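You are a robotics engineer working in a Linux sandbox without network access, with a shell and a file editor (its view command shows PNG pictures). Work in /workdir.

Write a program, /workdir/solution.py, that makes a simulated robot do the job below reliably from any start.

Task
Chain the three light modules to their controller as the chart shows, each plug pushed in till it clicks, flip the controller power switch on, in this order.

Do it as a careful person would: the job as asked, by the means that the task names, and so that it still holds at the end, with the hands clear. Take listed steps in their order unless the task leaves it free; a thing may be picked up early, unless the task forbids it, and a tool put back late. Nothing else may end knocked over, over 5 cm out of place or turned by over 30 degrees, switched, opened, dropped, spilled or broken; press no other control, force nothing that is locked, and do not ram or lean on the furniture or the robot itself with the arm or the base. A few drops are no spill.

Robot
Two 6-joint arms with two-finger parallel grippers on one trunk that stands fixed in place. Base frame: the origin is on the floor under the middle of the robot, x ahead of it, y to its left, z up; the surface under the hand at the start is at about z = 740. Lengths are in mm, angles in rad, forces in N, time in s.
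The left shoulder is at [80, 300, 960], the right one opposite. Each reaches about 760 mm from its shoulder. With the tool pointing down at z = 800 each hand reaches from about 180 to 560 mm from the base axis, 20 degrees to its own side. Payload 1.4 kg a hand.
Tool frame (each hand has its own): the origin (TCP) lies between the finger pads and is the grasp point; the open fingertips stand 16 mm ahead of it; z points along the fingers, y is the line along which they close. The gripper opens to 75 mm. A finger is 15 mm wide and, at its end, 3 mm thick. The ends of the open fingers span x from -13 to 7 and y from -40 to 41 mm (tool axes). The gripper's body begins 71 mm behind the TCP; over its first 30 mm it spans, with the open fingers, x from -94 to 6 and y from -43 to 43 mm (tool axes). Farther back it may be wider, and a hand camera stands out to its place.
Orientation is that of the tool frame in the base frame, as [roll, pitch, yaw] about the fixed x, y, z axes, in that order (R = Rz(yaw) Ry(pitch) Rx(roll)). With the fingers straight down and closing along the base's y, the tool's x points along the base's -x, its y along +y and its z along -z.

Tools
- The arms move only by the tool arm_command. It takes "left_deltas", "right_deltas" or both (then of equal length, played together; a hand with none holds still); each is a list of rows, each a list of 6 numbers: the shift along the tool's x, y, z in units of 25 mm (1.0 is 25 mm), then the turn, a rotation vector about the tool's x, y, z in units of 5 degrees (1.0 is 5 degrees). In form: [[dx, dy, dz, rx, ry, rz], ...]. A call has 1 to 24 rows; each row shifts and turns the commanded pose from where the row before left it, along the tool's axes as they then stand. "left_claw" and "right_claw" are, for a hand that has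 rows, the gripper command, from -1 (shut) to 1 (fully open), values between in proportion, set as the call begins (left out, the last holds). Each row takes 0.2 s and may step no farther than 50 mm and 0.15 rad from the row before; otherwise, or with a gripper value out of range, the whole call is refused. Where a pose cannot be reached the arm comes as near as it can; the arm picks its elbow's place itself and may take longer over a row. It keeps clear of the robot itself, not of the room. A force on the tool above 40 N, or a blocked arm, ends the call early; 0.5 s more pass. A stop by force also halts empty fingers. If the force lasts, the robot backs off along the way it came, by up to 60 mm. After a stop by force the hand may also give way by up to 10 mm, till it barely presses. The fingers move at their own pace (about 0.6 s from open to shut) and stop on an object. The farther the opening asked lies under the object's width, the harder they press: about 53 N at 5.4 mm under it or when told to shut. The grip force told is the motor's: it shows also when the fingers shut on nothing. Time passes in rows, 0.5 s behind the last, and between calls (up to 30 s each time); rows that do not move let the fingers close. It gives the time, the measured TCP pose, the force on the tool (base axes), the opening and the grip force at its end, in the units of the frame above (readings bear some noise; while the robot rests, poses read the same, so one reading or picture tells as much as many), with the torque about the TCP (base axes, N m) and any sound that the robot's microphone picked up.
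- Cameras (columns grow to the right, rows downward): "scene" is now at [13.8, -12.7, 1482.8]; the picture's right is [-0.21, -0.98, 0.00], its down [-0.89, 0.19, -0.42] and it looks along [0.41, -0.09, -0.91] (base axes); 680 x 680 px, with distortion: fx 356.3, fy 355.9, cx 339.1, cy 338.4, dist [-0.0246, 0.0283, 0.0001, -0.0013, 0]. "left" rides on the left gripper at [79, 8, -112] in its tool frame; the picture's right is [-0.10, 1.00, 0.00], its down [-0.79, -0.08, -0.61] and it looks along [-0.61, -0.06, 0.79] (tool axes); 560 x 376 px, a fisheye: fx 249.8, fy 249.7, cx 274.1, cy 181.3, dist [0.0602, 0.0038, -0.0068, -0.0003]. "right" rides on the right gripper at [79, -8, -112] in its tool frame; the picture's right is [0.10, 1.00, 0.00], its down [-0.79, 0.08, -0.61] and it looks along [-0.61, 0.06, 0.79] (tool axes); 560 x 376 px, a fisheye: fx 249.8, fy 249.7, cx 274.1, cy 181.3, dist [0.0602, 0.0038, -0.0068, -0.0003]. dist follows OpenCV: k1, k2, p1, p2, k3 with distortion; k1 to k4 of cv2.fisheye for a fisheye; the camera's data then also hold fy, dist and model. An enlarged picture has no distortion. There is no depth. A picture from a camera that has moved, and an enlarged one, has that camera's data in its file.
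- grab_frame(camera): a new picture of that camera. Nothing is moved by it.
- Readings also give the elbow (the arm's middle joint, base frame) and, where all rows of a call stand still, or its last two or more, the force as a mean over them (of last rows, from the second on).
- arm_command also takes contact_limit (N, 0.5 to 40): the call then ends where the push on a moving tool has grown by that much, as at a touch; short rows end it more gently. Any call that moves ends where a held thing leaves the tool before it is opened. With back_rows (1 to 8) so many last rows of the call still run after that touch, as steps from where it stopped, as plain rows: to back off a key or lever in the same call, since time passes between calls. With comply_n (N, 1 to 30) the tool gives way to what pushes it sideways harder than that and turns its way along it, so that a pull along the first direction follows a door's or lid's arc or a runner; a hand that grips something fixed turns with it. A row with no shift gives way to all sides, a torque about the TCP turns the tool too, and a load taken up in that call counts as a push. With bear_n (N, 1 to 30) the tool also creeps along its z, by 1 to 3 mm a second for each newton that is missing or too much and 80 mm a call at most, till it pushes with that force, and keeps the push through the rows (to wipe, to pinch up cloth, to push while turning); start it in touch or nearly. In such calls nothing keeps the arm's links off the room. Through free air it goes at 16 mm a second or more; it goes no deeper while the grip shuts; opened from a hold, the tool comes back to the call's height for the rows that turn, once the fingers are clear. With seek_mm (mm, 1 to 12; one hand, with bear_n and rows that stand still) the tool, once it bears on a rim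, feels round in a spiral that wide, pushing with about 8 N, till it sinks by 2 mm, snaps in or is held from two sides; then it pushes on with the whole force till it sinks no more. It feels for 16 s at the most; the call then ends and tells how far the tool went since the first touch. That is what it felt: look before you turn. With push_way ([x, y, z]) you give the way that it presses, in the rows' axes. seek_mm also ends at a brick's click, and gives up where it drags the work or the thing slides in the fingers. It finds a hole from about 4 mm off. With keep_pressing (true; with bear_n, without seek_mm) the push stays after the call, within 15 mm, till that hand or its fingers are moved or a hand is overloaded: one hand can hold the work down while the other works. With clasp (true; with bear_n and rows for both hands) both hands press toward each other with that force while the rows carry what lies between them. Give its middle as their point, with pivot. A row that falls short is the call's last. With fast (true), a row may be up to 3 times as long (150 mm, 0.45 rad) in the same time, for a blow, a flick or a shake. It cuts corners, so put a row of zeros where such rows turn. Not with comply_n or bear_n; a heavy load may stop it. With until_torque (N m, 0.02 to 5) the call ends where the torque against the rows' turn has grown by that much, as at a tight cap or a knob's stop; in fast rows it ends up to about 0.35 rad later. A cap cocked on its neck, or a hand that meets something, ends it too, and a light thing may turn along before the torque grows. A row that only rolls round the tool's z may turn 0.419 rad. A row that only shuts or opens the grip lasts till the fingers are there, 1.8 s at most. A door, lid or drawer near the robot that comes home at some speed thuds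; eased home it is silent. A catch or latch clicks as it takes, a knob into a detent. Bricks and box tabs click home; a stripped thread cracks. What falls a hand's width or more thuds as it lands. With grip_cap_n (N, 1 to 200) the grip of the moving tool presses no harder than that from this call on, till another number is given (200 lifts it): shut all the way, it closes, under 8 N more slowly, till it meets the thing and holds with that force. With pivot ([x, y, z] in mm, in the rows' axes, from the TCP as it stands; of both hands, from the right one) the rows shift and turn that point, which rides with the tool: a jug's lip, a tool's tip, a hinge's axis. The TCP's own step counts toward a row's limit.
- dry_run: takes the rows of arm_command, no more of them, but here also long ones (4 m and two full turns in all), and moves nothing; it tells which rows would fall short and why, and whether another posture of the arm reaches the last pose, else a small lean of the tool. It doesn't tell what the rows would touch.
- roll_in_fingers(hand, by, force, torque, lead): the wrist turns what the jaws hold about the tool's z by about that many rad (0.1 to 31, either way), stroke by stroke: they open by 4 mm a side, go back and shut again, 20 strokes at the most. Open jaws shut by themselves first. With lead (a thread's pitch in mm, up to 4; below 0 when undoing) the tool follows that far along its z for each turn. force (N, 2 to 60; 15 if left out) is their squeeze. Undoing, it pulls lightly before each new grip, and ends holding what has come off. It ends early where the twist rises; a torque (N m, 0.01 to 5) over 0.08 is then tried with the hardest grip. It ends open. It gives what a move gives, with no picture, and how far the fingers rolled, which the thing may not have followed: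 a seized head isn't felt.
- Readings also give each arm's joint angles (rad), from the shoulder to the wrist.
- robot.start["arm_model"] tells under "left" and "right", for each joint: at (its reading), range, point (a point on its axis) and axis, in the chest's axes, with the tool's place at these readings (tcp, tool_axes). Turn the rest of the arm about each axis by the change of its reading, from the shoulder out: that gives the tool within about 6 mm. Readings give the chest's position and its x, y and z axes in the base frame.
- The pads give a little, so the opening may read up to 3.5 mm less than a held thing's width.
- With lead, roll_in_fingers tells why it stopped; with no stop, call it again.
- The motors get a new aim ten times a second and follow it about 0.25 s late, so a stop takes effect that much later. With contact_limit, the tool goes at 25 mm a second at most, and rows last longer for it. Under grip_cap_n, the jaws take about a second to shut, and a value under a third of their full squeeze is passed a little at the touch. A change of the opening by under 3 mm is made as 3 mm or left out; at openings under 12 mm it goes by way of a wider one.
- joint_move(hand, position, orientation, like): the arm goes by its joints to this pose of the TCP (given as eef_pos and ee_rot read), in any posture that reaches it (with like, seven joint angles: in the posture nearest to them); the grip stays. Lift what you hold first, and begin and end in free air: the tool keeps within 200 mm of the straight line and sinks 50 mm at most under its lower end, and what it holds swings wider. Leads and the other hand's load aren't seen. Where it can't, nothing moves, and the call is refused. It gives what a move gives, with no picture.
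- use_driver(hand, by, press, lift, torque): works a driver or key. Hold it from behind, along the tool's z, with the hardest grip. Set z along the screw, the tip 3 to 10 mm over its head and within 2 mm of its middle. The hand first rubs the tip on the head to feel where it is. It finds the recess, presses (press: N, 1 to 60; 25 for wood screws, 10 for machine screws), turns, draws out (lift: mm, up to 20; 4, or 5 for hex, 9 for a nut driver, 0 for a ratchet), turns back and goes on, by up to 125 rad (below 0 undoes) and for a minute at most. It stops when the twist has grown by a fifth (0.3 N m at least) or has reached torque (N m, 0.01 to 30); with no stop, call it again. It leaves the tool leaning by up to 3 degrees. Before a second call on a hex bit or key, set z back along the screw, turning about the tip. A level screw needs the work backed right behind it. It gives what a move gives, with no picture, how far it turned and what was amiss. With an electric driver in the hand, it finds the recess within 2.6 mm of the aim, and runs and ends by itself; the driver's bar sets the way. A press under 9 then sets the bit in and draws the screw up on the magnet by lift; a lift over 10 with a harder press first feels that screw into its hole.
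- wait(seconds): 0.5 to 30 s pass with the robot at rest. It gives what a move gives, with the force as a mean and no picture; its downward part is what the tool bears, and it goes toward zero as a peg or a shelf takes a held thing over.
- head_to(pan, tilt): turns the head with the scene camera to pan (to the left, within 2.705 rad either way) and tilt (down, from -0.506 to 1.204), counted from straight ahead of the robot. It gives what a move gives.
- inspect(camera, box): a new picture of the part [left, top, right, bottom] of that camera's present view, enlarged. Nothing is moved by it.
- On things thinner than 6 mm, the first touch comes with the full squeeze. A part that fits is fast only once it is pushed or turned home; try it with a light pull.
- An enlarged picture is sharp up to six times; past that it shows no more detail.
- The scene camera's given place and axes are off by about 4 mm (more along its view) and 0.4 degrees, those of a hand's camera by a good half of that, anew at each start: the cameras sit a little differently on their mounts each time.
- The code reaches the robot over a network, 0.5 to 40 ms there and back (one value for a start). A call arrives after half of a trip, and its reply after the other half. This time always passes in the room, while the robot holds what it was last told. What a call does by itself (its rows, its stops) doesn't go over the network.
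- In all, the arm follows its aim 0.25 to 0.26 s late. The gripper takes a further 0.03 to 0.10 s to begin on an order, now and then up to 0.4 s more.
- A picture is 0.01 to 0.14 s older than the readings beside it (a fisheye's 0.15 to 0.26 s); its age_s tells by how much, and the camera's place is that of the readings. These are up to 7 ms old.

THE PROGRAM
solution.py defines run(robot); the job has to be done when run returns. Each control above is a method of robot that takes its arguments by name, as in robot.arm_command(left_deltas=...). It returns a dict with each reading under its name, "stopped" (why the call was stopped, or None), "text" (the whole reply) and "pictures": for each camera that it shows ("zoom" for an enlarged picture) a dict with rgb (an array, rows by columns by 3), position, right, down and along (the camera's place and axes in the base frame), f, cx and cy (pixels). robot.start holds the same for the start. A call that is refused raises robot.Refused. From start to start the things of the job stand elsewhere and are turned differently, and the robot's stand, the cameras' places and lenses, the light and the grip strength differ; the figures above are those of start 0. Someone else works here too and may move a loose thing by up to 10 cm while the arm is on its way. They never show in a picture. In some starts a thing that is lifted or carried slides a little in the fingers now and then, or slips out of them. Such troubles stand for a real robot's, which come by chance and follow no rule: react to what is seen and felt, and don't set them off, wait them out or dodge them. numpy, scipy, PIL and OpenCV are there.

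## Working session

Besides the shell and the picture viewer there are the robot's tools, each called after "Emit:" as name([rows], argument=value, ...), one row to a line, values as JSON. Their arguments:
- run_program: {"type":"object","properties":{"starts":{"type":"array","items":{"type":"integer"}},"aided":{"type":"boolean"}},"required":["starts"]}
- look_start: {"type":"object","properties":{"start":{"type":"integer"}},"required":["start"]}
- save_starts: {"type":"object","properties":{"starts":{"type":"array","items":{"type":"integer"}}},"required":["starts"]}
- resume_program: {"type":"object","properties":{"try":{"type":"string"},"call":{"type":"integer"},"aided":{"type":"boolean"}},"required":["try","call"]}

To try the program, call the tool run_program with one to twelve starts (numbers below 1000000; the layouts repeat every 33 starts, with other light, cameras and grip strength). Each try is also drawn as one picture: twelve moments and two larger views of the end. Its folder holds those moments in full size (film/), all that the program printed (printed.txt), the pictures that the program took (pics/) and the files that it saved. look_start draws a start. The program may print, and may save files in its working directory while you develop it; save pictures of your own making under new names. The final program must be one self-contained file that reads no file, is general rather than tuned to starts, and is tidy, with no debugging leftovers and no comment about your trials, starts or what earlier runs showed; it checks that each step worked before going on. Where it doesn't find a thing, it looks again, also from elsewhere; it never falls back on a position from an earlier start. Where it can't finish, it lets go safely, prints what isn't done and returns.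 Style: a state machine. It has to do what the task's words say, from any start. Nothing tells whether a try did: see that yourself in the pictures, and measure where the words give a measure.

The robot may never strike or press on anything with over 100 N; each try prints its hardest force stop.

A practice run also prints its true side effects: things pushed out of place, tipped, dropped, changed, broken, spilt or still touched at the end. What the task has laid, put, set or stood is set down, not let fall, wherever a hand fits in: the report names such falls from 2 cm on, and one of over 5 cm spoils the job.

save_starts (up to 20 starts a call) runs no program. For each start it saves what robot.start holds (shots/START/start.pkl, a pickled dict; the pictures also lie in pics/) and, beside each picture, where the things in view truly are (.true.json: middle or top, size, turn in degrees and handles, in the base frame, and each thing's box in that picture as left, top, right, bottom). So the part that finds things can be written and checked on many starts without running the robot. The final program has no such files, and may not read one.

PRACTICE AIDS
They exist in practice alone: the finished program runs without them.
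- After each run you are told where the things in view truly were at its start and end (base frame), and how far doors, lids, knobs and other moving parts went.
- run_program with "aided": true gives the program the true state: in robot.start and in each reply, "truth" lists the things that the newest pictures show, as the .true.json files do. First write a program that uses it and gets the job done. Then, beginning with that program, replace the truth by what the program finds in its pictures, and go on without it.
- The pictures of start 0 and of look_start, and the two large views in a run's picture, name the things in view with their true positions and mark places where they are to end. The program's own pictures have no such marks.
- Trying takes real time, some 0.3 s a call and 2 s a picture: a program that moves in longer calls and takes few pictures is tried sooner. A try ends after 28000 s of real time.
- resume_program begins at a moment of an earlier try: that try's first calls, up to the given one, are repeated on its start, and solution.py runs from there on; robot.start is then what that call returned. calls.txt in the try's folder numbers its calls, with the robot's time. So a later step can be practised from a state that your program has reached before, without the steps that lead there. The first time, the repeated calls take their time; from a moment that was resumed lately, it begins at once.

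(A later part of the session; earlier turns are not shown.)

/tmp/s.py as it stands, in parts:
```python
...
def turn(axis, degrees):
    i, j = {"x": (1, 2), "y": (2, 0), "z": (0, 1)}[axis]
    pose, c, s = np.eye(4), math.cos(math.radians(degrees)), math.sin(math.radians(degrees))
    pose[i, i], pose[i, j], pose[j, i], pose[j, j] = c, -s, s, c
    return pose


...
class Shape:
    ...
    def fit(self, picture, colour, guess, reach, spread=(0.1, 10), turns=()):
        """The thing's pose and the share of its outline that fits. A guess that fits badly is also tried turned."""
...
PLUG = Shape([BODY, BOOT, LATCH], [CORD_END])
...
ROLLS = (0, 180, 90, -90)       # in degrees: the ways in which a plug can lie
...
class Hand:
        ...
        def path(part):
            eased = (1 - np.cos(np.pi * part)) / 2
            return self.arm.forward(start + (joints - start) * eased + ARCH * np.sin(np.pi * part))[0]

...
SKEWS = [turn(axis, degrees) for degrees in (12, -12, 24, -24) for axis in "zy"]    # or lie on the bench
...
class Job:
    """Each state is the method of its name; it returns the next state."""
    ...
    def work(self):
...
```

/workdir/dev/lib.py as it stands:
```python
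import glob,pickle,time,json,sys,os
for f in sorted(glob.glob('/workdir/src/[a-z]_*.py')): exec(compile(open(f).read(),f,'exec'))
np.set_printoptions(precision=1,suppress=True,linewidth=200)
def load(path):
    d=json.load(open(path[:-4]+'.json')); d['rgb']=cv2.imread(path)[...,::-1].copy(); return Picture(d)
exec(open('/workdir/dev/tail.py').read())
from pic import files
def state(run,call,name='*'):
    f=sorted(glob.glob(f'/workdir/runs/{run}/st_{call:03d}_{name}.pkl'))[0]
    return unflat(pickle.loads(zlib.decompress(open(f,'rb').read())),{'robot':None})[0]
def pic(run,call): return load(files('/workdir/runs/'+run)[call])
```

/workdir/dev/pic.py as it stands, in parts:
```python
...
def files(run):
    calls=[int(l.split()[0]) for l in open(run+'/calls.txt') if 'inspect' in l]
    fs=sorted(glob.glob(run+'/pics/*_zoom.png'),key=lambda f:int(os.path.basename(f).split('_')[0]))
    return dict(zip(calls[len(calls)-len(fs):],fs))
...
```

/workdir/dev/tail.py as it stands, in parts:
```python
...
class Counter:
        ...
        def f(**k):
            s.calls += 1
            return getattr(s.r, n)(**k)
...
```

```bash
cd /workdir && sed -n 75,100p runs/042_start266/calls.txt | cut -c1-170; cat dev/pic.py | head -30; cat src/c_arm.py
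```

```text
75 128.2 s inspect
76 128.2 s inspect
77 128.3 s inspect
78 133.8 s arm_command
79 135.7 s arm_command
80 135.7 s inspect
81 138.0 s arm_command
82 138.0 s inspect
83 139.4 s arm_command
84 144.5 s arm_command
85 149.8 s arm_command
86 150.8 s arm_command
87 152.7 s arm_command
88 152.7 s inspect
89 154.8 s arm_command
90 154.8 s inspect
91 156.8 s arm_command
92 156.8 s inspect
93 158.8 s arm_command
94 158.8 s inspect
95 160.2 s arm_command
96 161.5 s arm_command
97 164.2 s arm_command
98 164.3 s inspect
99 164.3 s inspect
100 166.4 s arm_command
"""python3 dev/pic.py run cols scale call... -> v/m.png"""
import sys,glob,os
def files(run):
    calls=[int(l.split()[0]) for l in open(run+'/calls.txt') if 'inspect' in l]
    fs=sorted(glob.glob(run+'/pics/*_zoom.png'),key=lambda f:int(os.path.basename(f).split('_')[0]))
    return dict(zip(calls[len(calls)-len(fs):],fs))
if __name__=='__main__':
    from mont import mont
    run='/workdir/runs/'+sys.argv[1]; F=files(run)
    mont([F[int(c)] for c in sys.argv[4:]],'/workdir/v/m.png',int(sys.argv[2]),float(sys.argv[3]))
# ---------------------------------------------------------------- the arms

STIFFNESS = np.array([80, 80, 80, 10, 10, 10]) * 1000.0     # of the joints, N mm / rad
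FLEX = np.array([1.1, 1.1, 1.1, 1, 1, 1])                   # the long links bend as well
PARK = np.array([-1.1, 0.2, 1.85, 1.1, 1.57, 0.0])          # joint angles that leave the bench in plain view
ARCH = np.array([0, -0.3, 0, 0, 0, 0])                      # raises the arm in the middle of a swing
JOINT_MARGIN = 0.08
ELBOW_LEAST = 0.52
FULL_OPENING = 75.0
FINGER = ((-6, 3.5, 16), (-30, 10, -9), (-73, 32, -42))     # sections of a finger: front edge, thickness, z


class Kinematics:
    """An arm's geometry, from the model that the robot gives."""

    def __init__(self, model, chest):
        self.used = [i for i, axis in enumerate(model["axis"]) if np.any(axis)]
        self.rest = np.array(model["at"], float)[self.used]
        self.points = apply(chest, np.array(model["point"])[self.used])
        self.axes = unit(np.array(model["axis"], float)[self.used]) @ chest[:3, :3].T
        self.low, self.high = np.array(model["range"], float)[self.used].T
        self.low[2] = ELBOW_LEAST
        self.tool = chest @ axes_frame(model["tool_axes"], model["tcp"])
        wrist = self.points[5] + self.axes[5] * ((self.points[4] - self.points[5]) @ self.axes[5])
        self.wrist = apply(inverse(self.tool), wrist)
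        self.shoulder = self.points[1] - self.points[0]
        self.links = norm(np.diff([*self.points[1:4], wrist], axis=0))
        self.rest_angles = self.angles(self.tool)
        self.senses = np.sign(self.angles(self.forward(self.rest + 0.1)[0]) - self.rest_angles)

    def forward(self, joints):
        """The tool's pose and its Jacobian (shift, then turn)."""
        pose, axes, points = np.eye(4), [], []
        for point, axis, turned in zip(self.points, self.axes, rotation(self.axes * (joints - self.rest)[:, None])):
            axes.append(pose[:3, :3] @ axis)
            points.append(apply(pose, point))
            pose = pose @ frame(turned, point - turned @ point)
        pose = pose @ self.tool
        return pose, np.c_[np.cross(axes, pose[:3, 3] - points), axes].T

    def inverse(self, goal, joints):
        """The joint angles for a pose, sought from the given ones, or None."""
        for _ in range(30):
            pose, jacobian = self.forward(joints)
            miss = np.r_[goal[:3, 3] - pose[:3, 3], rotvec(goal[:3, :3] @ pose[:3, :3].T)]
            if norm(miss[:3]) < 1e-2 and norm(miss[3:]) < 1e-4:
                return joints
            step = np.linalg.lstsq(jacobian, miss, rcond=None)[0]
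            joints = joints + step * min(1, 0.5 / abs(step).max())
        return None

    def angles(self, goal):
        """The arm's angles for a pose in closed form, with the elbow up, each from a zero of its own."""
        upper, fore, hand = self.links
        x, y, z = goal[:3, :3] @ self.wrist + goal[:3, 3] - self.points[0]
        base = math.atan2(y, x)
        c, s = math.cos(base), math.sin(base)
        axes = np.array([[c, s, 0], [-s, c, 0], [0, 0, 1]]) @ goal[:3, :3]
        pitch = math.atan2(axes[0, 2], axes[2, 2]) % (2 * math.pi)
        out = math.hypot(x, y) - self.shoulder[0] - hand * math.sin(pitch)
        up = z - self.shoulder[2] - hand * math.cos(pitch)
        elbow = math.acos(max(-1, min(1, (out ** 2 + up ** 2 - upper ** 2 - fore ** 2) / (2 * upper * fore))))
        lift = math.atan2(out, up) - math.atan2(fore * math.sin(elbow), upper + fore * math.cos(elbow))
        yaw, roll = math.asin(axes[1, 2]), math.atan2(axes[1, 0], axes[1, 1])
        return np.array([base, lift, elbow, pitch - lift - elbow, yaw, roll])

    def posture(self, goal):
        return self.rest + self.senses * (self.angles(goal) - self.rest_angles)

    def within(self, joints, margin):
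        return ((joints > self.low + margin) & (joints < self.high - margin)).all()

    def reaches(self, poses):
        """Whether the joints keep clear of their limits at all the poses."""
        return all(self.within(self.posture(pose), JOINT_MARGIN) for pose in poses)


class Hand:
    """An arm with its gripper and camera. The aim is the pose last commanded, which the soft joints trail."""

    def __init__(self, robot, side):
        self.robot, self.side, self.reply = robot, side, robot.start
        chest = axes_frame(robot.start["chest axes"], robot.start["chest position"])
        self.arm = Kinematics(robot.start["arm_model"][side], chest)
        self.aim, self.lag = self.pose, np.eye(4)
        self.camera = Picture(robot.start["pictures"][side]).moved(inverse(self.pose))
        self.parked = False
        self.clicks = 0

    def reading(self, name):
        return self.reply[f"{self.side}_{name}"]

    @property
    def pose(self):
        return frame(Rotation.from_euler("xyz", self.reading("ee_rot")).as_matrix(), self.reading("eef_pos"))

    @property
    def joints(self):
        return np.array(self.reading("joint angles"), float)[self.arm.used]

    def fingers(self):
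        """The fingers as convex solids in the tool frame."""
        half = self.reading("opening") / 2
        sections = [cuboid((front, 6.5), (half - 0.3, half + thick), [z]) for front, thick, z in FINGER]
        finger = [np.vstack(pair) for pair in zip(sections, sections[1:])]
        return finger + [solid * [1, -1, 1] for solid in finger]

    def follow(self, poses, opening=None):
        """Sends the aim through the poses, one a row. Gives False if the arm was stopped or fell short."""
        self.parked = False
        claw = {} if opening is None else {f"{self.side}_claw": 2 * opening / FULL_OPENING - 1}
        for first in range(0, len(poses), 24):
            rows = []
            for pose in poses[first:first + 24]:
                step, self.aim = inverse(self.aim) @ pose, pose
                rows.append(np.r_[step[:3, 3] / 25, np.degrees(rotvec(step)) / 5].tolist())
            self.reply = self.robot.arm_command(**{f"{self.side}_deltas": rows}, **claw)
            self.clicks += bool(re.search("heard.*(snap|click)", self.reply["text"]))
            if self.reply["stopped"] or "out of reach" in self.reply["text"]:
                self.aim = self.pose
                return False
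        return True

    @staticmethod
    def rows(path, step, least=1):
        """Poses along path(0..1), no farther apart than the step and a row's largest turn."""
        count = least
        while True:
            poses = [path(part) for part in np.linspace(0, 1, count + 1)]
            steps = [inverse(a) @ b for a, b in zip(poses, poses[1:])]
            excess = max(max(norm(s[:3, 3]) / step, norm(rotvec(s)) / 0.14) for s in steps)
            if excess <= 1:
                return poses[1:]
            count = int(np.ceil(count * excess))

    def line(self, *goals, step=30):
        """Goes straight from goal to goal."""
        poses = [self.aim]
        for goal in goals:
            start = poses[-1]
            poses += self.rows(lambda part: between(start, goal, part), step)
        return self.follow(poses[1:] + poses[-1:])

    def swing(self, joints, step=45, opening=None):
        """Goes by the joints to a posture, in an arch over the rail."""
        self.lag = np.eye(4)
        start = self.arm.inverse(self.aim, self.joints)
        start = self.joints if start is None else start

        def path(part):
            eased = (1 - np.cos(np.pi * part)) / 2
            return self.arm.forward(start + (joints - start) * eased + ARCH * np.sin(np.pi * part))[0]

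        return self.follow(self.rows(path, step), opening)

    def approach(self, goal, way, run=20):
        """Comes to a pose along a way. Friction leaves the joints behind by about as much at each such
        approach, so the aim is set off by what the last one lacked."""
        aim = goal @ self.lag
        arrived = self.line(*[shift(*-back * way) @ aim for back in np.linspace(run, 0, 5)], step=12)
        self.lag = inverse(self.pose) @ self.aim
        return arrived

    def touch_down(self, goal):
        """Goes down to a pose, and on until the bench holds the fingertips up."""
        self.line(shift(z=20) @ goal @ self.lag, step=8)
        for depth in (12, 20, 28):
            self.line(shift(z=-depth) @ goal @ self.lag, step=8)
            if self.pose[2, 3] > goal[2, 3] - depth + 4:
                return

    def set_opening(self, opening):
        self.follow([self.aim] * 3, opening)

    def press(self, pose, point, way, force):
        """From a pose, presses at a point along a way, with a force that rises and falls again. The soft joints
        are led ahead by what that force bends them, so that the tool keeps its attitude."""
        offset = self.pose @ inverse(self.arm.forward(self.joints)[0])
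        joints = self.arm.inverse(inverse(offset) @ pose, self.joints)
        require(joints is not None, "the arm cannot press there")
        wrench = force * np.r_[way, np.cross(point - pose[:3, 3], way)]
        bend = self.arm.forward(joints)[1].T @ wrench * FLEX / STIFFNESS
        bend *= next((part for part in np.arange(1, 0, -0.05) if self.arm.within(joints + part * bend, 0)), 0)
        arrive = self.rows(lambda part: between(self.aim, pose, part), 45)
        rise = self.rows(lambda part: offset @ self.arm.forward(joints + part * bend)[0], 45, least=5)
        self.follow(arrive + rise + rise[-1:] * 3 + rise[-2::-1] + [pose])

    def look(self, point, half):
        """An enlarged picture from the hand's camera that shows so much on each side of a point."""
        return self.inspect(self.camera.moved(self.pose).box_round(point, half))

    def look_at(self, points):
        return self.inspect(self.camera.moved(self.pose).box(points))

    def inspect(self, box):
        return Picture(self.robot.inspect(camera=self.side, box=box)["pictures"]["zoom"])
```

```bash
cd /workdir/dev && cat > t17.py <<'EOF'
"""does a false roll ever beat the true one? recorded hover pictures, with SKEWS"""
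exec(open('/workdir/dev/lib.py').read())
from multiprocessing import Pool
def one(f):
    run=f.split('/')[-2]; call=int(os.path.basename(f)[3:6])
    job=state(run,call,'PICK'); pk=job.plan.partner or job.plan
    F=files('/workdir/runs/'+run); cs=[c for c in sorted(F) if c>call][:2]
    plug=pk.plug; out=[]; t0=time.process_time()
    for c,reach in zip(cs,(42,12)):
        p=load(F[c])
        fits={r:PLUG.fit(p,pk.link.colour,plug@turn('x',r),reach,turns=SKEWS) for r in ROLLS}
        roll=max(ROLLS,key=lambda r:fits[r][1]+(0.02 if r==0 else 0))
        plug=fits[roll][0]@turn('x',-roll)
        out.append([fits[r][1] for r in ROLLS])
    return run,call,np.array(out),time.process_time()-t0
fs=sorted(glob.glob('/workdir/runs/04[02]_*/st_*_PICK.pkl'))
with Pool(2) as p: R=p.map(one,fs)
m=np.array([[o[k,0]-o[k,1:].max() for k in (0,1)] for _,_,o,_ in R])
print(len(R),'min margin',m.min(0).round(2).tolist(),'time',np.mean([r[3] for r in R]),max(r[3] for r in R))
for r,mm in zip(R,m):
    if mm.min()<0.08: print(r[0],r[1],r[2].round(2).tolist())
EOF
OMP_NUM_THREADS=1 timeout 560 python3 t17.py
```

```text
123 min margin [-0.07, -0.08] time 1.7435871889593493 2.8021436239999957
040_start238 57 [[1.0, 0.93, 0.7, 0.71], [0.96, 0.89, 0.54, 0.66]]
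040_start238 101 [[1.0, 0.93, 0.72, 0.68], [0.99, 0.92, 0.56, 0.7]]
040_start238 179 [[1.0, 0.93, 0.63, 0.74], [0.98, 0.91, 0.54, 0.66]]
040_start238 219 [[1.0, 0.93, 0.7, 0.73], [0.98, 0.91, 0.5, 0.64]]
040_start238 260 [[1.0, 0.94, 0.61, 0.55], [0.98, 0.92, 0.54, 0.64]]
040_start238 306 [[0.97, 0.9, 0.67, 0.6], [0.98, 0.91, 0.71, 0.56]]
040_start238 346 [[0.95, 0.89, 0.68, 0.6], [0.97, 0.89, 0.68, 0.51]]
040_start241 56 [[1.0, 0.94, 0.62, 0.6], [0.99, 0.92, 0.45, 0.67]]
040_start241 96 [[0.99, 0.92, 0.64, 0.56], [0.97, 0.89, 0.52, 0.66]]
040_start241 163 [[1.0, 0.93, 0.66, 0.81], [0.95, 0.88, 0.48, 0.66]]
040_start241 216 [[0.99, 0.92, 0.61, 0.73], [0.99, 0.91, 0.52, 0.65]]
040_start241 238 [[1.0, 0.93, 0.6, 0.77], [0.97, 0.88, 0.55, 0.71]]
040_start241 297 [[1.0, 0.92, 0.65, 0.77], [0.98, 0.91, 0.66, 0.57]]
040_start241 340 [[1.0, 0.94, 0.64, 0.71], [0.96, 0.88, 0.68, 0.58]]
040_start243 55 [[1.0, 0.93, 0.8, 0.71], [0.97, 0.89, 0.65, 0.49]]
040_start243 93 [[1.0, 0.94, 0.8, 0.83], [0.97, 0.9, 0.56, 0.54]]
040_start243 151 [[1.0, 0.94, 0.73, 0.7], [0.99, 0.92, 0.57, 0.7]]
040_start243 192 [[1.0, 0.94, 0.74, 0.71], [0.98, 0.91, 0.61, 0.64]]
040_start243 247 [[1.0, 0.93, 0.71, 0.69], [0.99, 0.92, 0.54, 0.72]]
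040_start243 290 [[1.0, 0.93, 0.63, 0.66], [0.99, 0.92, 0.55, 0.67]]
040_start245 55 [[1.0, 0.93, 0.68, 0.8], [0.98, 0.91, 0.54, 0.68]]
040_start245 98 [[1.0, 0.93, 0.8, 0.8], [0.98, 0.9, 0.56, 0.67]]
040_start245 179 [[1.0, 0.93, 0.66, 0.74], [0.97, 0.91, 0.56, 0.69]]
040_start245 219 [[1.0, 0.93, 0.7, 0.75], [0.97, 0.9, 0.57, 0.72]]
040_start245 277 [[0.99, 0.93, 0.56, 0.69], [0.99, 0.91, 0.69, 0.54]]
040_start245 318 [[1.0, 0.93, 0.57, 0.71], [0.98, 0.91, 0.7, 0.52]]
040_start247 143 [[1.0, 0.93, 0.75, 0.82], [0.95, 0.9, 0.52, 0.66]]
040_start247 190 [[1.0, 0.93, 0.62, 0.77], [0.95, 0.89, 0.54, 0.7]]
040_start247 248 [[1.0, 0.94, 0.68, 0.71], [0.96, 0.89, 0.71, 0.56]]
040_start247 292 [[1.0, 0.94, 0.68, 0.69], [0.94, 0.86, 0.68, 0.54]]
040_start247 347 [[1.0, 0.93, 0.76, 0.84], [0.96, 0.9, 0.54, 0.66]]
040_start247 392 [[1.0, 0.92, 0.75, 0.81], [0.91, 0.88, 0.51, 0.62]]
040_start249 55 [[1.0, 0.94, 0.71, 0.73], [0.97, 0.88, 0.71, 0.55]]
040_start249 96 [[1.0, 0.94, 0.67, 0.71], [0.98, 0.91, 0.71, 0.56]]
040_start249 152 [[1.0, 0.93, 0.76, 0.66], [0.98, 0.9, 0.62, 0.63]]
040_start249 195 [[1.0, 0.93, 0.81, 0.66], [0.99, 0.91, 0.62, 0.63]]
040_start249 250 [[1.0, 0.94, 0.76, 0.67], [0.99, 0.91, 0.6, 0.6]]
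040_start249 290 [[1.0, 0.93, 0.87, 0.86], [1.0, 0.93, 0.65, 0.63]]
040_start251 57 [[1.0, 0.93, 0.57, 0.79], [0.97, 0.9, 0.53, 0.66]]
040_start251 98 [[1.0, 0.93, 0.61, 0.76], [0.96, 0.89, 0.51, 0.67]]
040_start251 158 [[1.0, 0.93, 0.82, 0.89], [0.98, 0.91, 0.56, 0.72]]
040_start251 198 [[1.0, 0.93, 0.57, 0.79], [0.97, 0.9, 0.55, 0.69]]
040_start251 261 [[1.0, 0.93, 0.77, 0.82], [0.98, 0.91, 0.7, 0.57]]
040_start251 302 [[1.0, 0.93, 0.68, 0.86], [0.96, 0.89, 0.7, 0.58]]
040_start253 54 [[1.0, 0.93, 0.73, 0.79], [0.94, 0.88, 0.52, 0.59]]
040_start253 98 [[1.0, 0.93, 0.7, 0.79], [0.98, 0.9, 0.51, 0.66]]
040_start253 158 [[1.0, 0.94, 0.81, 0.82], [0.98, 0.91, 0.55, 0.69]]
040_start253 198 [[1.0, 0.94, 0.76, 0.79], [0.97, 0.9, 0.56, 0.62]]
040_start253 255 [[1.0, 0.94, 0.81, 0.67], [0.96, 0.88, 0.69, 0.53]]
040_start253 299 [[1.0, 0.94, 0.85, 0.88], [0.95, 0.87, 0.68, 0.55]]
040_start256 78 [[1.0, 0.94, 0.7, 0.75], [0.97, 0.89, 0.66, 0.59]]
040_start256 119 [[1.0, 0.93, 0.71, 0.74], [0.98, 0.9, 0.65, 0.56]]
040_start256 179 [[1.0, 0.94, 0.66, 0.77], [0.99, 0.91, 0.56, 0.68]]
040_start256 220 [[1.0, 0.94, 0.67, 0.77], [0.98, 0.91, 0.55, 0.67]]
040_start256 275 [[1.0, 0.94, 0.68, 0.75], [0.99, 0.91, 0.56, 0.72]]
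040_start256 315 [[1.0, 0.94, 0.66, 0.76], [0.98, 0.91, 0.49, 0.68]]
040_start258 80 [[1.0, 0.94, 0.7, 0.69], [0.97, 0.89, 0.69, 0.56]]
040_start258 121 [[0.97, 0.9, 0.7, 0.65], [0.98, 0.9, 0.7, 0.54]]
040_start258 178 [[0.94, 0.89, 0.62, 0.62], [0.95, 0.89, 0.52, 0.64]]
040_start258 219 [[1.0, 0.93, 0.68, 0.7], [0.97, 0.91, 0.51, 0.66]]
040_start258 275 [[1.0, 0.93, 0.72, 0.77], [0.97, 0.91, 0.56, 0.71]]
040_start258 315 [[1.0, 0.93, 0.69, 0.8], [0.98, 0.9, 0.52, 0.67]]
042_start266 77 [[1.0, 0.94, 0.7, 0.72], [0.97, 0.9, 0.55, 0.62]]
042_start266 128 [[1.0, 0.94, 0.71, 0.72], [0.96, 0.88, 0.63, 0.62]]
042_start266 188 [[0.99, 0.93, 0.66, 0.77], [0.92, 0.85, 0.52, 0.55]]
042_start266 232 [[1.0, 0.94, 0.68, 0.81], [0.98, 0.9, 0.56, 0.68]]
042_start266 289 [[1.0, 0.93, 0.75, 0.81], [0.98, 0.91, 0.55, 0.67]]
042_start266 329 [[1.0, 0.94, 0.68, 0.81], [0.98, 0.91, 0.55, 0.65]]
042_start268 95 [[1.0, 0.93, 0.62, 0.77], [0.98, 0.92, 0.56, 0.7]]
042_start268 135 [[1.0, 0.93, 0.69, 0.77], [0.97, 0.91, 0.57, 0.71]]
042_start268 214 [[1.0, 0.93, 0.64, 0.73], [0.99, 0.92, 0.55, 0.67]]
042_start268 256 [[1.0, 0.93, 0.68, 0.75], [0.97, 0.9, 0.54, 0.67]]
042_start268 313 [[1.0, 0.94, 0.74, 0.66], [0.99, 0.91, 0.64, 0.49]]
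042_start268 356 [[1.0, 0.94, 0.74, 0.62], [0.96, 0.88, 0.64, 0.5]]
042_start269 77 [[1.0, 0.93, 0.51, 0.46], [0.99, 0.91, 0.68, 0.56]]
042_start269 122 [[1.0, 0.94, 0.52, 0.6], [0.98, 0.9, 0.71, 0.56]]
042_start269 178 [[0.99, 0.92, 0.71, 0.75], [0.94, 0.88, 0.57, 0.68]]
042_start269 218 [[0.99, 0.92, 0.66, 0.71], [0.95, 0.9, 0.57, 0.71]]
042_start269 275 [[1.0, 0.93, 0.68, 0.74], [0.97, 0.9, 0.58, 0.71]]
042_start269 318 [[0.99, 0.92, 0.58, 0.74], [0.97, 0.89, 0.57, 0.71]]
042_start273 75 [[1.0, 0.93, 0.62, 0.75], [0.96, 0.9, 0.54, 0.69]]
042_start273 121 [[1.0, 0.93, 0.73, 0.8], [0.97, 0.9, 0.55, 0.68]]
042_start273 177 [[1.0, 0.93, 0.76, 0.84], [0.98, 0.89, 0.57, 0.71]]
042_start273 220 [[1.0, 0.94, 0.62, 0.76], [0.98, 0.91, 0.55, 0.7]]
042_start273 278 [[1.0, 0.93, 0.81, 0.77], [0.99, 0.92, 0.69, 0.56]]
042_start273 319 [[1.0, 0.93, 0.84, 0.82], [0.99, 0.91, 0.67, 0.53]]
042_start275 55 [[1.0, 0.93, 0.62, 0.64], [0.98, 0.9, 0.69, 0.54]]
042_start275 100 [[1.0, 0.92, 0.65, 0.64], [0.98, 0.9, 0.67, 0.55]]
042_start275 176 [[0.99, 0.93, 0.62, 0.74], [0.98, 0.91, 0.51, 0.63]]
042_start275 216 [[1.0, 0.94, 0.66, 0.74], [0.97, 0.9, 0.5, 0.66]]
042_start275 250 [[1.0, 0.94, 0.63, 0.64], [0.99, 0.92, 0.57, 0.72]]
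042_start275 290 [[1.0, 0.94, 0.69, 0.71], [0.97, 0.9, 0.51, 0.63]]
042_start277 58 [[1.0, 0.94, 0.77, 0.69], [0.98, 0.91, 0.66, 0.53]]
042_start277 112 [[1.0, 0.94, 0.77, 0.67], [0.98, 0.9, 0.61, 0.62]]
042_start277 171 [[1.0, 0.92, 0.63, 0.8], [0.92, 0.89, 0.55, 0.67]]
042_start277 219 [[1.0, 0.93, 0.62, 0.73], [0.95, 0.88, 0.56, 0.69]]
042_start277 279 [[0.81, 0.74, 0.6, 0.66], [0.69, 0.63, 0.41, 0.57]]
042_start277 321 [[0.8, 0.74, 0.7, 0.52], [0.68, 0.64, 0.42, 0.52]]
042_start279 77 [[0.99, 0.94, 0.71, 0.75], [0.99, 0.92, 0.65, 0.63]]
042_start279 118 [[0.99, 0.93, 0.5, 0.45], [0.99, 0.92, 0.69, 0.56]]
042_start279 174 [[1.0, 0.93, 0.69, 0.78], [0.97, 0.9, 0.54, 0.66]]
042_start279 214 [[1.0, 0.93, 0.76, 0.76], [0.99, 0.91, 0.55, 0.7]]
042_start279 269 [[1.0, 0.93, 0.71, 0.79], [0.98, 0.91, 0.54, 0.68]]
042_start279 312 [[1.0, 0.93, 0.72, 0.8], [0.98, 0.91, 0.55, 0.68]]
042_start281 76 [[1.0, 0.93, 0.78, 0.8], [0.98, 0.9, 0.64, 0.52]]
042_start281 119 [[1.0, 0.93, 0.76, 0.69], [0.99, 0.91, 0.7, 0.51]]
042_start281 176 [[1.0, 0.94, 0.76, 0.73], [0.97, 0.9, 0.59, 0.66]]
042_start281 217 [[1.0, 0.93, 0.72, 0.7], [0.95, 0.89, 0.56, 0.69]]
042_start281 272 [[0.97, 0.9, 0.53, 0.64], [0.95, 0.89, 0.57, 0.66]]
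042_start281 315 [[0.97, 0.91, 0.71, 0.66], [0.99, 0.9, 0.55, 0.69]]
042_start285 78 [[0.93, 1.0, 0.74, 0.9], [0.88, 0.96, 0.61, 0.75]]
042_start285 117 [[1.0, 0.93, 0.7, 0.55], [0.96, 0.9, 0.57, 0.69]]
042_start285 164 [[0.99, 0.93, 0.68, 0.79], [0.97, 0.89, 0.57, 0.71]]
042_start285 221 [[1.0, 0.93, 0.68, 0.73], [0.94, 0.88, 0.58, 0.73]]
042_start285 265 [[1.0, 0.93, 0.69, 0.75], [0.96, 0.91, 0.58, 0.7]]
042_start285 327 [[1.0, 0.94, 0.74, 0.56], [0.99, 0.92, 0.64, 0.54]]
042_start285 369 [[1.0, 0.94, 0.51, 0.69], [0.99, 0.91, 0.65, 0.49]]
042_start295 87 [[1.0, 0.93, 0.79, 0.65], [0.98, 0.9, 0.69, 0.49]]
042_start295 132 [[1.0, 0.93, 0.78, 0.69], [0.98, 0.9, 0.63, 0.55]]
042_start295 189 [[1.0, 0.93, 0.67, 0.73], [0.98, 0.91, 0.51, 0.72]]
042_start295 232 [[1.0, 0.94, 0.69, 0.77], [0.95, 0.89, 0.52, 0.67]]
042_start295 292 [[1.0, 0.93, 0.78, 0.8], [0.99, 0.91, 0.51, 0.64]]
042_start295 340 [[1.0, 0.93, 0.77, 0.8], [0.98, 0.91, 0.53, 0.69]]
```

```bash
cd /workdir && grep -n -m3 -B3 -A1 "latch up" runs/042_start285/printed.txt | cut -c1-160; cat > dev/x44.py <<'EOF'
def experiment(job):
    done = set(); release0 = Job.release
    def release(self):
        l = self.plan.link
        if len(l.open) == 1 and l not in done:
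            done.add(l); l.picks = 2; print('FORCE relay', l.colour)
        return release0(self)
    Job.release = release
    job.work()
EOF
./mk exp dev/x44.py
```

```text
21-   [('y', [[-49, -51, -28], [-81, -136, -18]]), ('b', [[-45, -490, -14], [-61, -530, 20]]), ('r', [[-64, -606, -2], [-62, -724, -8]])] []
22-   yellow left to 0 
23-   plug [-1.3 -9.7 -0.5 -1.6  2.2 -2.7] 0.88 0.96 0.60 0.66 | #84 op34.0  
24:pick: the plug does not lie latch up
25-RECOVER 84
1563 solution.py
```

Emit:
run_program(starts=[327,330,335], aided=true)

```text
start 327: the program ran to its end; ended at 515 s after 386 calls; force stops 0; side effects: none; picture: runs/044_start327/film.png
truly, at the start (base frame, mm): yellow patch lead middle [408.0, -200.0, 743.0]; yellow plug middle [334.0, -123.0, 747.0], turned 16.0 degrees; yellow plug middle [430.0, -96.0, 747.0], turned 16.0 degrees; blue patch lead middle [424.0, -447.0, 743.0]; blue plug middle [425.0, -553.0, 747.0], turned 152.0 degrees; blue plug middle [336.0, -506.0, 747.0], turned 152.0 degrees; red patch lead middle [405.0, 133.0, 743.0]; red plug middle [375.0, 234.0, 747.0], turned -11.0 degrees; red plug middle [473.0, 215.0, 747.0], turned -11.0 degrees; controller power switch middle [555.0, 120.0, 819.0], turned to -7.0 degrees (shut -7.0, open 7.0)
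truly, at the end (base frame, mm): yellow patch lead middle [401.0, 2.0, 761.0]; yellow plug middle [492.0, 60.0, 776.0], turned -90.0 degrees; yellow plug middle [492.0, -55.0, 776.0], turned -90.0 degrees; blue patch lead middle [401.0, -200.0, 760.0]; blue plug middle [492.0, -145.0, 776.0], turned -90.0 degrees; blue plug middle [492.0, -255.0, 776.0], turned -90.0 degrees; red patch lead middle [402.0, -402.0, 759.0]; red plug middle [492.0, -345.0, 777.0], turned -90.0 degrees; red plug middle [492.0, -455.0, 776.0], turned -90.0 degrees; controller power switch middle [555.0, 120.0, 819.0], turned to 7.0 degrees (shut -7.0, open 7.0)
truly, parts that move: controller power switch turns from -7 (shut) to 7 (open) degrees: -7 at the start, -7 to 7 on the way, 7 at the end

start 330: the program ran to its end; ended at 552 s after 400 calls; force stops 0; side effects: none; picture: runs/044_start330/film.png
truly, at the start (base frame, mm): yellow patch lead middle [371.0, -136.0, 743.0]; yellow plug middle [326.0, -40.0, 747.0], turned -3.0 degrees; yellow plug middle [426.0, -45.0, 747.0], turned -3.0 degrees; blue patch lead middle [409.0, -346.0, 743.0]; blue plug middle [426.0, -451.0, 747.0], turned 161.0 degrees; blue plug middle [331.0, -418.0, 747.0], turned 161.0 degrees; red patch lead middle [336.0, 43.0, 743.0]; red plug middle [335.0, 149.0, 747.0], turned -27.0 degrees; red plug middle [423.0, 103.0, 747.0], turned -27.0 degrees; controller power switch middle [555.0, 220.0, 819.0], turned to -7.0 degrees (shut -7.0, open 7.0); wiring chart middle [758.0, -177.0, 873.0], turned -87.0 degrees
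truly, at the end (base frame, mm): yellow patch lead middle [401.0, 102.0, 762.0]; yellow plug middle [492.0, 160.0, 776.0], turned -90.0 degrees; yellow plug middle [492.0, 45.0, 776.0], turned -90.0 degrees; blue patch lead middle [401.0, -98.0, 758.0]; blue plug middle [492.0, -45.0, 776.0], turned -90.0 degrees; blue plug middle [492.0, -155.0, 776.0], turned -90.0 degrees; red patch lead middle [401.0, -300.0, 760.0]; red plug middle [492.0, -245.0, 776.0], turned -90.0 degrees; red plug middle [492.0, -355.0, 776.0], turned -90.0 degrees; controller power switch middle [555.0, 220.0, 819.0], turned to 7.0 degrees (shut -7.0, open 7.0)
truly, parts that move: controller power switch turns from -7 (shut) to 7 (open) degrees: -7 at the start, -7 to 7 on the way, 7 at the end

start 335: the program ran to its end; ended at 657 s after 492 calls; force stops 1, the hardest at 49 N; side effects: none; picture: runs/044_start335/film.png
truly, at the start (base frame, mm): yellow patch lead middle [447.0, -164.0, 743.0]; yellow plug middle [358.0, -106.0, 747.0], turned 29.0 degrees; yellow plug middle [446.0, -57.0, 747.0], turned 29.0 degrees; blue patch lead middle [367.0, -391.0, 743.0]; blue plug middle [441.0, -467.0, 747.0], turned -164.0 degrees; blue plug middle [344.0, -494.0, 747.0], turned -164.0 degrees; red patch lead middle [373.0, 160.0, 743.0]; red plug middle [313.0, 247.0, 747.0], turned 6.0 degrees; red plug middle [413.0, 258.0, 747.0], turned 6.0 degrees; controller power switch middle [555.0, 170.0, 819.0], turned to -7.0 degrees (shut -7.0, open 7.0); wiring chart middle [776.0, -155.0, 873.0], turned -82.0 degrees
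truly, at the end (base frame, mm): yellow patch lead middle [400.0, 52.0, 762.0]; yellow plug middle [491.0, 110.0, 776.0], turned -90.0 degrees; yellow plug middle [492.0, -5.0, 776.0], turned -89.0 degrees; blue patch lead middle [401.0, -151.0, 758.0]; blue plug middle [492.0, -95.0, 776.0], turned -89.0 degrees; blue plug middle [492.0, -205.0, 776.0], turned -90.0 degrees; red patch lead middle [400.0, -350.0, 761.0]; red plug middle [492.0, -295.0, 775.0], turned -90.0 degrees; red plug middle [492.0, -405.0, 776.0], turned -91.0 degrees; controller power switch middle [555.0, 170.0, 819.0], turned to 7.0 degrees (shut -7.0, open 7.0)
truly, parts that move: controller power switch turns from -7 (shut) to 7 (open) degrees: -7 at the start, -7 to 7 on the way, 7 at the end
```

```bash
cd /workdir && for s in 327 330 335; do echo "=== $s"; grep -v "^   *\(tip\|miss\|plug\|rocker\|touch\|press\)" runs/044_start$s/printed.txt | grep -v "^SURVEY" | cut -c1-190 | sed -n '/FORCE/,$p' | grep -v '^ *$'; done; grep -n "force" runs/044_start335/printed.txt | cut -c1-200
```

```text
=== 327
FORCE relay yellow
   [('y', [[-129, 0, 32]]), ('b', [[-167, -563, -116], [-79, -609, -118]]), ('r', [[-130, 172, 78], [-32, 152, 78]])] [-115]
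   yellow left at [-164.7  -23.7] draw 0 facing 37 hang 75 lean 0 bank 0 cost 62 -> [-50.   0.] 0
   cord [-2. 10.] 1.0 down [ 0.3  0.1 -0.3] tilt 0.00 | #81 op2.2  
   cord gap 0.8 | #83 op2.2  
   cord gap 0.7 | #87 op2.2  
   [('y', [[-60, 3, 18]]), ('b', [[-167, -563, -116], [-79, -609, -118]]), ('r', [[-130, 172, 76], [-32, 152, 78]])] [-115]
   yellow left to 0 
   [('b', [[-167, -563, -116], [-79, -609, -118]]), ('r', [[-130, 172, 76], [-32, 152, 78]])] [0, -115]
   blue right at [ -72.4 -456. ] draw 0 facing -92 hang 205 lean 22 bank 25 cost 85 -> [ -17. -260.] 0
   cord [ 1. -2.] 0.96 down [-1.2 -0.4  1.1] tilt 0.00 | #137 op2.2  
   cord gap 0.7 | #139 op2.2  
   cord gap 0.7 | #143 op2.2  
   [('b', [[-56, -229, -10], [-85, -335, -10]]), ('r', [[-130, 172, 76], [-32, 152, 78]])] [0, -115]
   blue right to -205 
FORCE relay blue
   [('b', [[-82, -334, -24]]), ('r', [[-130, 172, 76], [-32, 151, 78]])] [0, -115, -205]
   blue right at [-122.6 -315.4] draw 0 facing -26 hang 77 lean 0 bank 0 cost 64 -> [ -50. -315.] 0
   cord [5. 1.] 1.0 down [0.1 0.7 2.1] tilt 0.00 | #199 op2.2  
   cord gap 0.4 | #201 op2.2  
   cord gap 0.4 | #205 op2.2  
   [('b', [[-59, -315, -14]]), ('r', [[-130, 172, 76], [-32, 152, 78]])] [0, -115, -205]
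   blue right to -315 
   [('r', [[-130, 172, 76], [-32, 151, 78]])] [0, -115, -205, -315]
   red right at [-127.5   27.1] draw 0 facing 63 hang 205 lean 0 bank 25 cost 30 -> [ -17. -460.] 0
   cord [-5.  6.] 0.98 down [-0.2 -0.4 -2.3] tilt 0.00 | #251 op2.9  
   cord gap 0.8 | #253 op2.9  
   cord gap 0.8 | #258 op2.5  
   [('r', [[-88, -394, 0], [-58, -488, 14]])] [0, -115, -205, -315]
   red right to -515 
FORCE relay red
   [('r', [[-85, -397, 10]])] [0, -115, -205, -315, -515]
   red right at [-129.2 -405.4] draw 0 facing 15 hang 76 lean 0 bank 0 cost 63 -> [ -50. -405.] 0
   cord [-3.  2.] 1.0 down [-0.6 -0.3  2.9] tilt 0.00 | #314 op2.5  
   cord gap 0.0 | #316 op2.5  
   cord gap 0.1 | #320 op2.5  
   [('r', [[-59, -400, 4]])] [0, -115, -205, -315, -515]
   red right to -405 
   [] [0, -115, -205, -315, -405, -515]
SWITCH 375
=== 330
FORCE relay yellow
   [('y', [[-135, 22, 50]]), ('b', [[-172, -575, -108], [-78, -608, -108]]), ('r', [[-65, -677, -8], [-63, -763, 6]])] [-115]
   yellow left at [-162.9  -11.1] draw 0 facing 51 hang 75 lean 0 bank 0 cost 62 -> [-50.   0.] 0
   cord [ 9. -5.] 0.99 down [ 1.  -0.3  3.7] tilt 0.00 | #104 op2.4  
   cord gap 0.5 | #106 op2.4  
   cord gap 0.5 | #110 op2.4  
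   [('y', [[-59, 5, 18]]), ('b', [[-172, -575, -108], [-78, -608, -108]]), ('r', [[-65, -678, -8], [-63, -762, 6]])] [-115]
   yellow left to 0 
   [('b', [[-172, -575, -108], [-78, -608, -108]]), ('r', [[-65, -677, -8], [-63, -763, 6]])] [0, -115]
   blue right at [ -94.2 -455. ] draw 0 facing -88 hang 205 lean 10 bank 25 cost 45 -> [ -17. -260.] 0
   cord [ 0. -1.] 0.94 down [-0.4  1.1  4. ] tilt 0.00 | #158 op3.2  
   cord gap 1.0 | #160 op3.2  
   cord gap 1.0 | #164 op3.2  
   [('b', [[-58, -219, -8], [-96, -320, 0]]), ('r', [[-65, -677, -8], [-63, -762, 6]])] [0, -115]
   blue right to -205 
FORCE relay blue
   [('b', [[-89, -320, -14]]), ('r', [[-65, -677, -8], [-63, -762, 6]])] [0, -115, -205]
   blue right at [-132.  -308.9] draw 0 facing -18 hang 77 lean 0 bank 0 cost 64 -> [ -50. -315.] 0
   cord [0. 1.] 0.99 down [-0.8  1.5  3.2] tilt 0.00 | #223 op2.2  
   cord gap 0.7 | #225 op2.2  
   cord gap 0.7 | #229 op2.2  
   [('b', [[-58, -312, -2]]), ('r', [[-65, -677, -8], [-63, -762, 6]])] [0, -115, -205]
   blue right to -315 
   [('r', [[-65, -677, -8], [-63, -762, 6]])] [0, -115, -205, -315]
   red right at [-207.  -715.6] draw 0 facing 0 hang 190 lean 0 bank 25 cost 7 -> [ -17. -460.] 0
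   cord [ 7. -5.] 1.0 down [ 0.7 -1.  -1.2] tilt 0.00 | #277 op2.0  
   cord gap 0.9 | #279 op2.0  
   cord gap 0.9 | #283 op2.0  
   [('r', [[-66, -407, -2], [-63, -508, 4]])] [0, -115, -205, -315]
   red right to -515 
FORCE relay red
   [('r', [[-62, -405, 12]])] [0, -115, -205, -315, -515]
   red right at [-119.3 -418.2] draw 0 facing 14 hang 91 lean 0 bank 0 cost 78 -> [ -50. -405.] 0
   cord [2. 0.] 1.0 down [-1.4  0.7  3.9] tilt 0.00 | #340 op2.6  
   cord gap 1.0 | #342 op2.6  
   cord gap 1.0 | #346 op2.6  
   [('r', [[-66, -398, 18]])] [0, -115, -205, -315, -515]
   red right to -405 
   [] [0, -115, -205, -315, -405, -515]
SWITCH 389
=== 335
FORCE relay yellow
   [('y', [[-76, -7, 18]]), ('b', [[-65, -575, -74], [-161, -602, -74]]), ('r', [[-83, -661, 10], [-62, -769, 8]])] [-115]
   yellow left at [-116.7  -21.3] draw 0 facing 19 hang 76 lean 0 bank 0 cost 63 -> [-50.   0.] 0
   cord [-8. -4.] 1.0 down [-2.2  0.2 -3.8] tilt 0.00 | #178 op2.5  
   cord gap 0.8 | #180 op2.5  
   cord gap 0.7 | #184 op2.5  
   [('y', [[-67, 10, 20]]), ('b', [[-65, -575, -74], [-161, -602, -74]]), ('r', [[-83, -661, 10], [-62, -769, 8]])] [-115]
   yellow left to 0 
   [('b', [[-65, -575, -74], [-161, -602, -74]]), ('r', [[-83, -661, 10], [-62, -769, 8]])] [0, -115]
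   blue right at [-152.7 -448.1] draw 0 facing -65 hang 190 lean 0 bank 25 cost 7 -> [ -17. -260.] 0
   cord [-6.  5.] 0.99 down [ 0.2 -2.4 -1.8] tilt 0.00 | #231 op2.2  
   cord gap 0.8 | #233 op2.2  
   cord gap 0.6 | #237 op2.0  
   [('b', [[-39, -204, 0], [-58, -326, -8]]), ('r', [[-83, -661, 10], [-62, -769, 10]])] [0, -115]
   blue right to -205 
FORCE relay blue
   [('b', [[-56, -326, -14]]), ('r', [[-83, -661, 10], [-62, -769, 10]])] [0, -115, -205]
   blue right at [-113.5 -310.5] draw 0 facing -17 hang 93 lean 0 bank 0 cost 80 -> [ -50. -315.] 0
   cord [-4.  2.] 1.0 down [-2.3 -0.2 -2.4] tilt 0.00 | #299 op2.2  
   cord gap 0.7 | #301 op2.2  
   cord gap 0.7 | #305 op2.2  
   [('b', [[-58, -327, -18]]), ('r', [[-83, -661, 10], [-62, -769, 10]])] [0, -115, -205]
   blue right to -315 
   [('r', [[-83, -661, 10], [-62, -769, 10]])] [0, -115, -205, -315]
   red right at [-211.9 -737.1] draw 0 facing 6 hang 190 lean 0 bank 45 cost 13 -> [ -17. -460.] 0
   cord [0. 5.] 1.0 down [ 1.   1.2 -3.9] tilt 0.08 | #360 op2.8  
   cord gap 0.7 | #362 op2.8  
   cord gap 0.7 | #366 op2.8  
   [('r', [[-54, -414, -4], [-53, -519, 0]])] [0, -115, -205, -315]
   red right to -515 
FORCE relay red
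   [('r', [[-52, -413, 4]])] [0, -115, -205, -315, -515]
   red right at [-111.9 -417.6] draw 0 facing 8 hang 92 lean 0 bank 0 cost 79 -> [ -50. -405.] 0
   cord [-3.  6.] 1.0 down [-1.2  0.3 -2.1] tilt 0.00 | #426 op2.5  
   cord gap 0.7 | #428 op2.5  
   cord gap 0.7 | #432 op2.5  
   [('r', [[-54, -409, 8]])] [0, -115, -205, -315, -515]
   red right to -405 
   [] [0, -115, -205, -315, -405, -515]
SWITCH 473
35:   tip [ 3.7 -0.2  0.1  0.9  2.   0.8] 0.99 0.82 H  | #122 op15.0 stopped in row 10 (right hand): the force on the tool p 
```

```bash
cd /workdir && sed -n 18,48p runs/044_start335/printed.txt | cut -c1-190; sed -n 116,128p runs/044_start335/calls.txt | cut -c1-200
```

```text
   cord gap 0.7 | #65 op2.5  
   cord gap 0.7 | #69 op2.5  
SURVEY 73
   [('y', [[-95, -37, 24], [-51, -115, 36]]), ('b', [[-65, -575, -74], [-161, -602, -74]]), ('r', [[-83, -661, 10], [-62, -769, 10]])] []
   yellow right to -115 
   plug [-11.3  -2.2   5.6  -1.3  -0.1  -1. ] 0.98 0.91 0.70 0.54 | #82 op33.5  
   plug [-7.   4.5 -0.3  1.2  2.   0.4] 0.95 0.87 0.56 0.69 | #90 op33.5  
   miss [-6.8  0.9 -1.4] 0.93 | #92 op33.5  
   miss [ 2.6  1.8 -0.7] 0.87 | #94 op33.5  
   miss [0.5 1.9 0.2] 0.88 | #96 op33.5  
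   tip [-27.4   4.3   5.1   0.8  -2.6   0.2] 0.99 0.93 H [-7.  -1.  10.9  0.3 -0.5] | #101 op15.0  
   tip [-11.1  -0.3  -0.5  -0.5  -0.   -0.1] 0.99 0.90 H  | #104 op15.0  
   tip [-3.6 -0.1 -0.3  0.2 -0.  -0. ] 1.00 0.89 H  | #107 op15.0  
   tip [ 2.6  0.2  0.  -0.3  0.3  0.6] 1.00 0.88 H  | #110 op15.0  
   tip [6.6 0.  0.  0.1 1.4 0.7] 0.98 0.83 H [ 5.5 -1.  17.   0.9 -3.4] | #113 op15.0  
   tip [ 7.  -0.   0.  -0.4  0.7  0.8] 0.97 0.84 H [ 5.2 -1.2 17.   1.  -3.5] | #116 op15.0  
   tip [ 4.9 -0.3  0.1  0.8  2.5  0.9] 1.00 0.81 H  | #119 op15.0 stopped in row 10 (right hand): the arm was blocked (ha 
   tip [ 3.7 -0.2  0.1  0.9  2.   0.8] 0.99 0.82 H  | #122 op15.0 stopped in row 10 (right hand): the force on the tool p 
   tip [4.2 0.  0.4 0.9 1.1 0.5] 0.99 0.82 H  | #125 op15.0 stopped in row 9 (right hand): the arm was blocked (han 
push: the plug does not click
RECOVER 125
ORIENT 127
SURVEY 134
   [('y', [[-78, -10, 16]]), ('b', [[-65, -575, -74], [-161, -602, -74]]), ('r', [[-83, -661, 10], [-62, -769, 8]])] [-115]
   yellow right to -115 STICKING
   plug [-8.  -2.  -2.1 -0.2 -1.5  3.7] 0.98 0.91 0.56 0.71 | #143 op34.0  
   miss [ 0.1 -0.1  0.7] 0.98 | #145 op34.0  
   tip [ 3.4  0.1  0.2 -0.7 -4.1  3.6] 0.97 0.89 H [-8.2 -1.1 11.2  0.2  0.4] | #148 op15.0  
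   tip [ 6.3  0.1  0.1 -1.6 -1.   0.3] 0.99 0.88 H [-8.3 -1.  11.2  0.3  0.4] | #151 op15.0  
   tip [ 6.7  0.1  0.1 -1.5 -1.1  0.4] 1.00 0.88 H [-8.4 -1.  11.2  0.3  0.4] | #154 op15.0  
   tip [ 2.2 -0.7  0.  -0.3  1.7  0.4] 0.99 0.79 H  | #157 op15.0 stopped in row 9 (right hand): the arm was blocked; the 
116 180.6 s inspect
117 183.0 s arm_command
118 183.0 s inspect
119 183.1 s inspect
120 185.6 s arm_command
121 185.6 s inspect
122 185.7 s inspect
123 188.0 s arm_command
124 188.0 s inspect
125 188.1 s inspect
126 189.4 s arm_command
127 191.4 s arm_command
128 196.7 s arm_command
```

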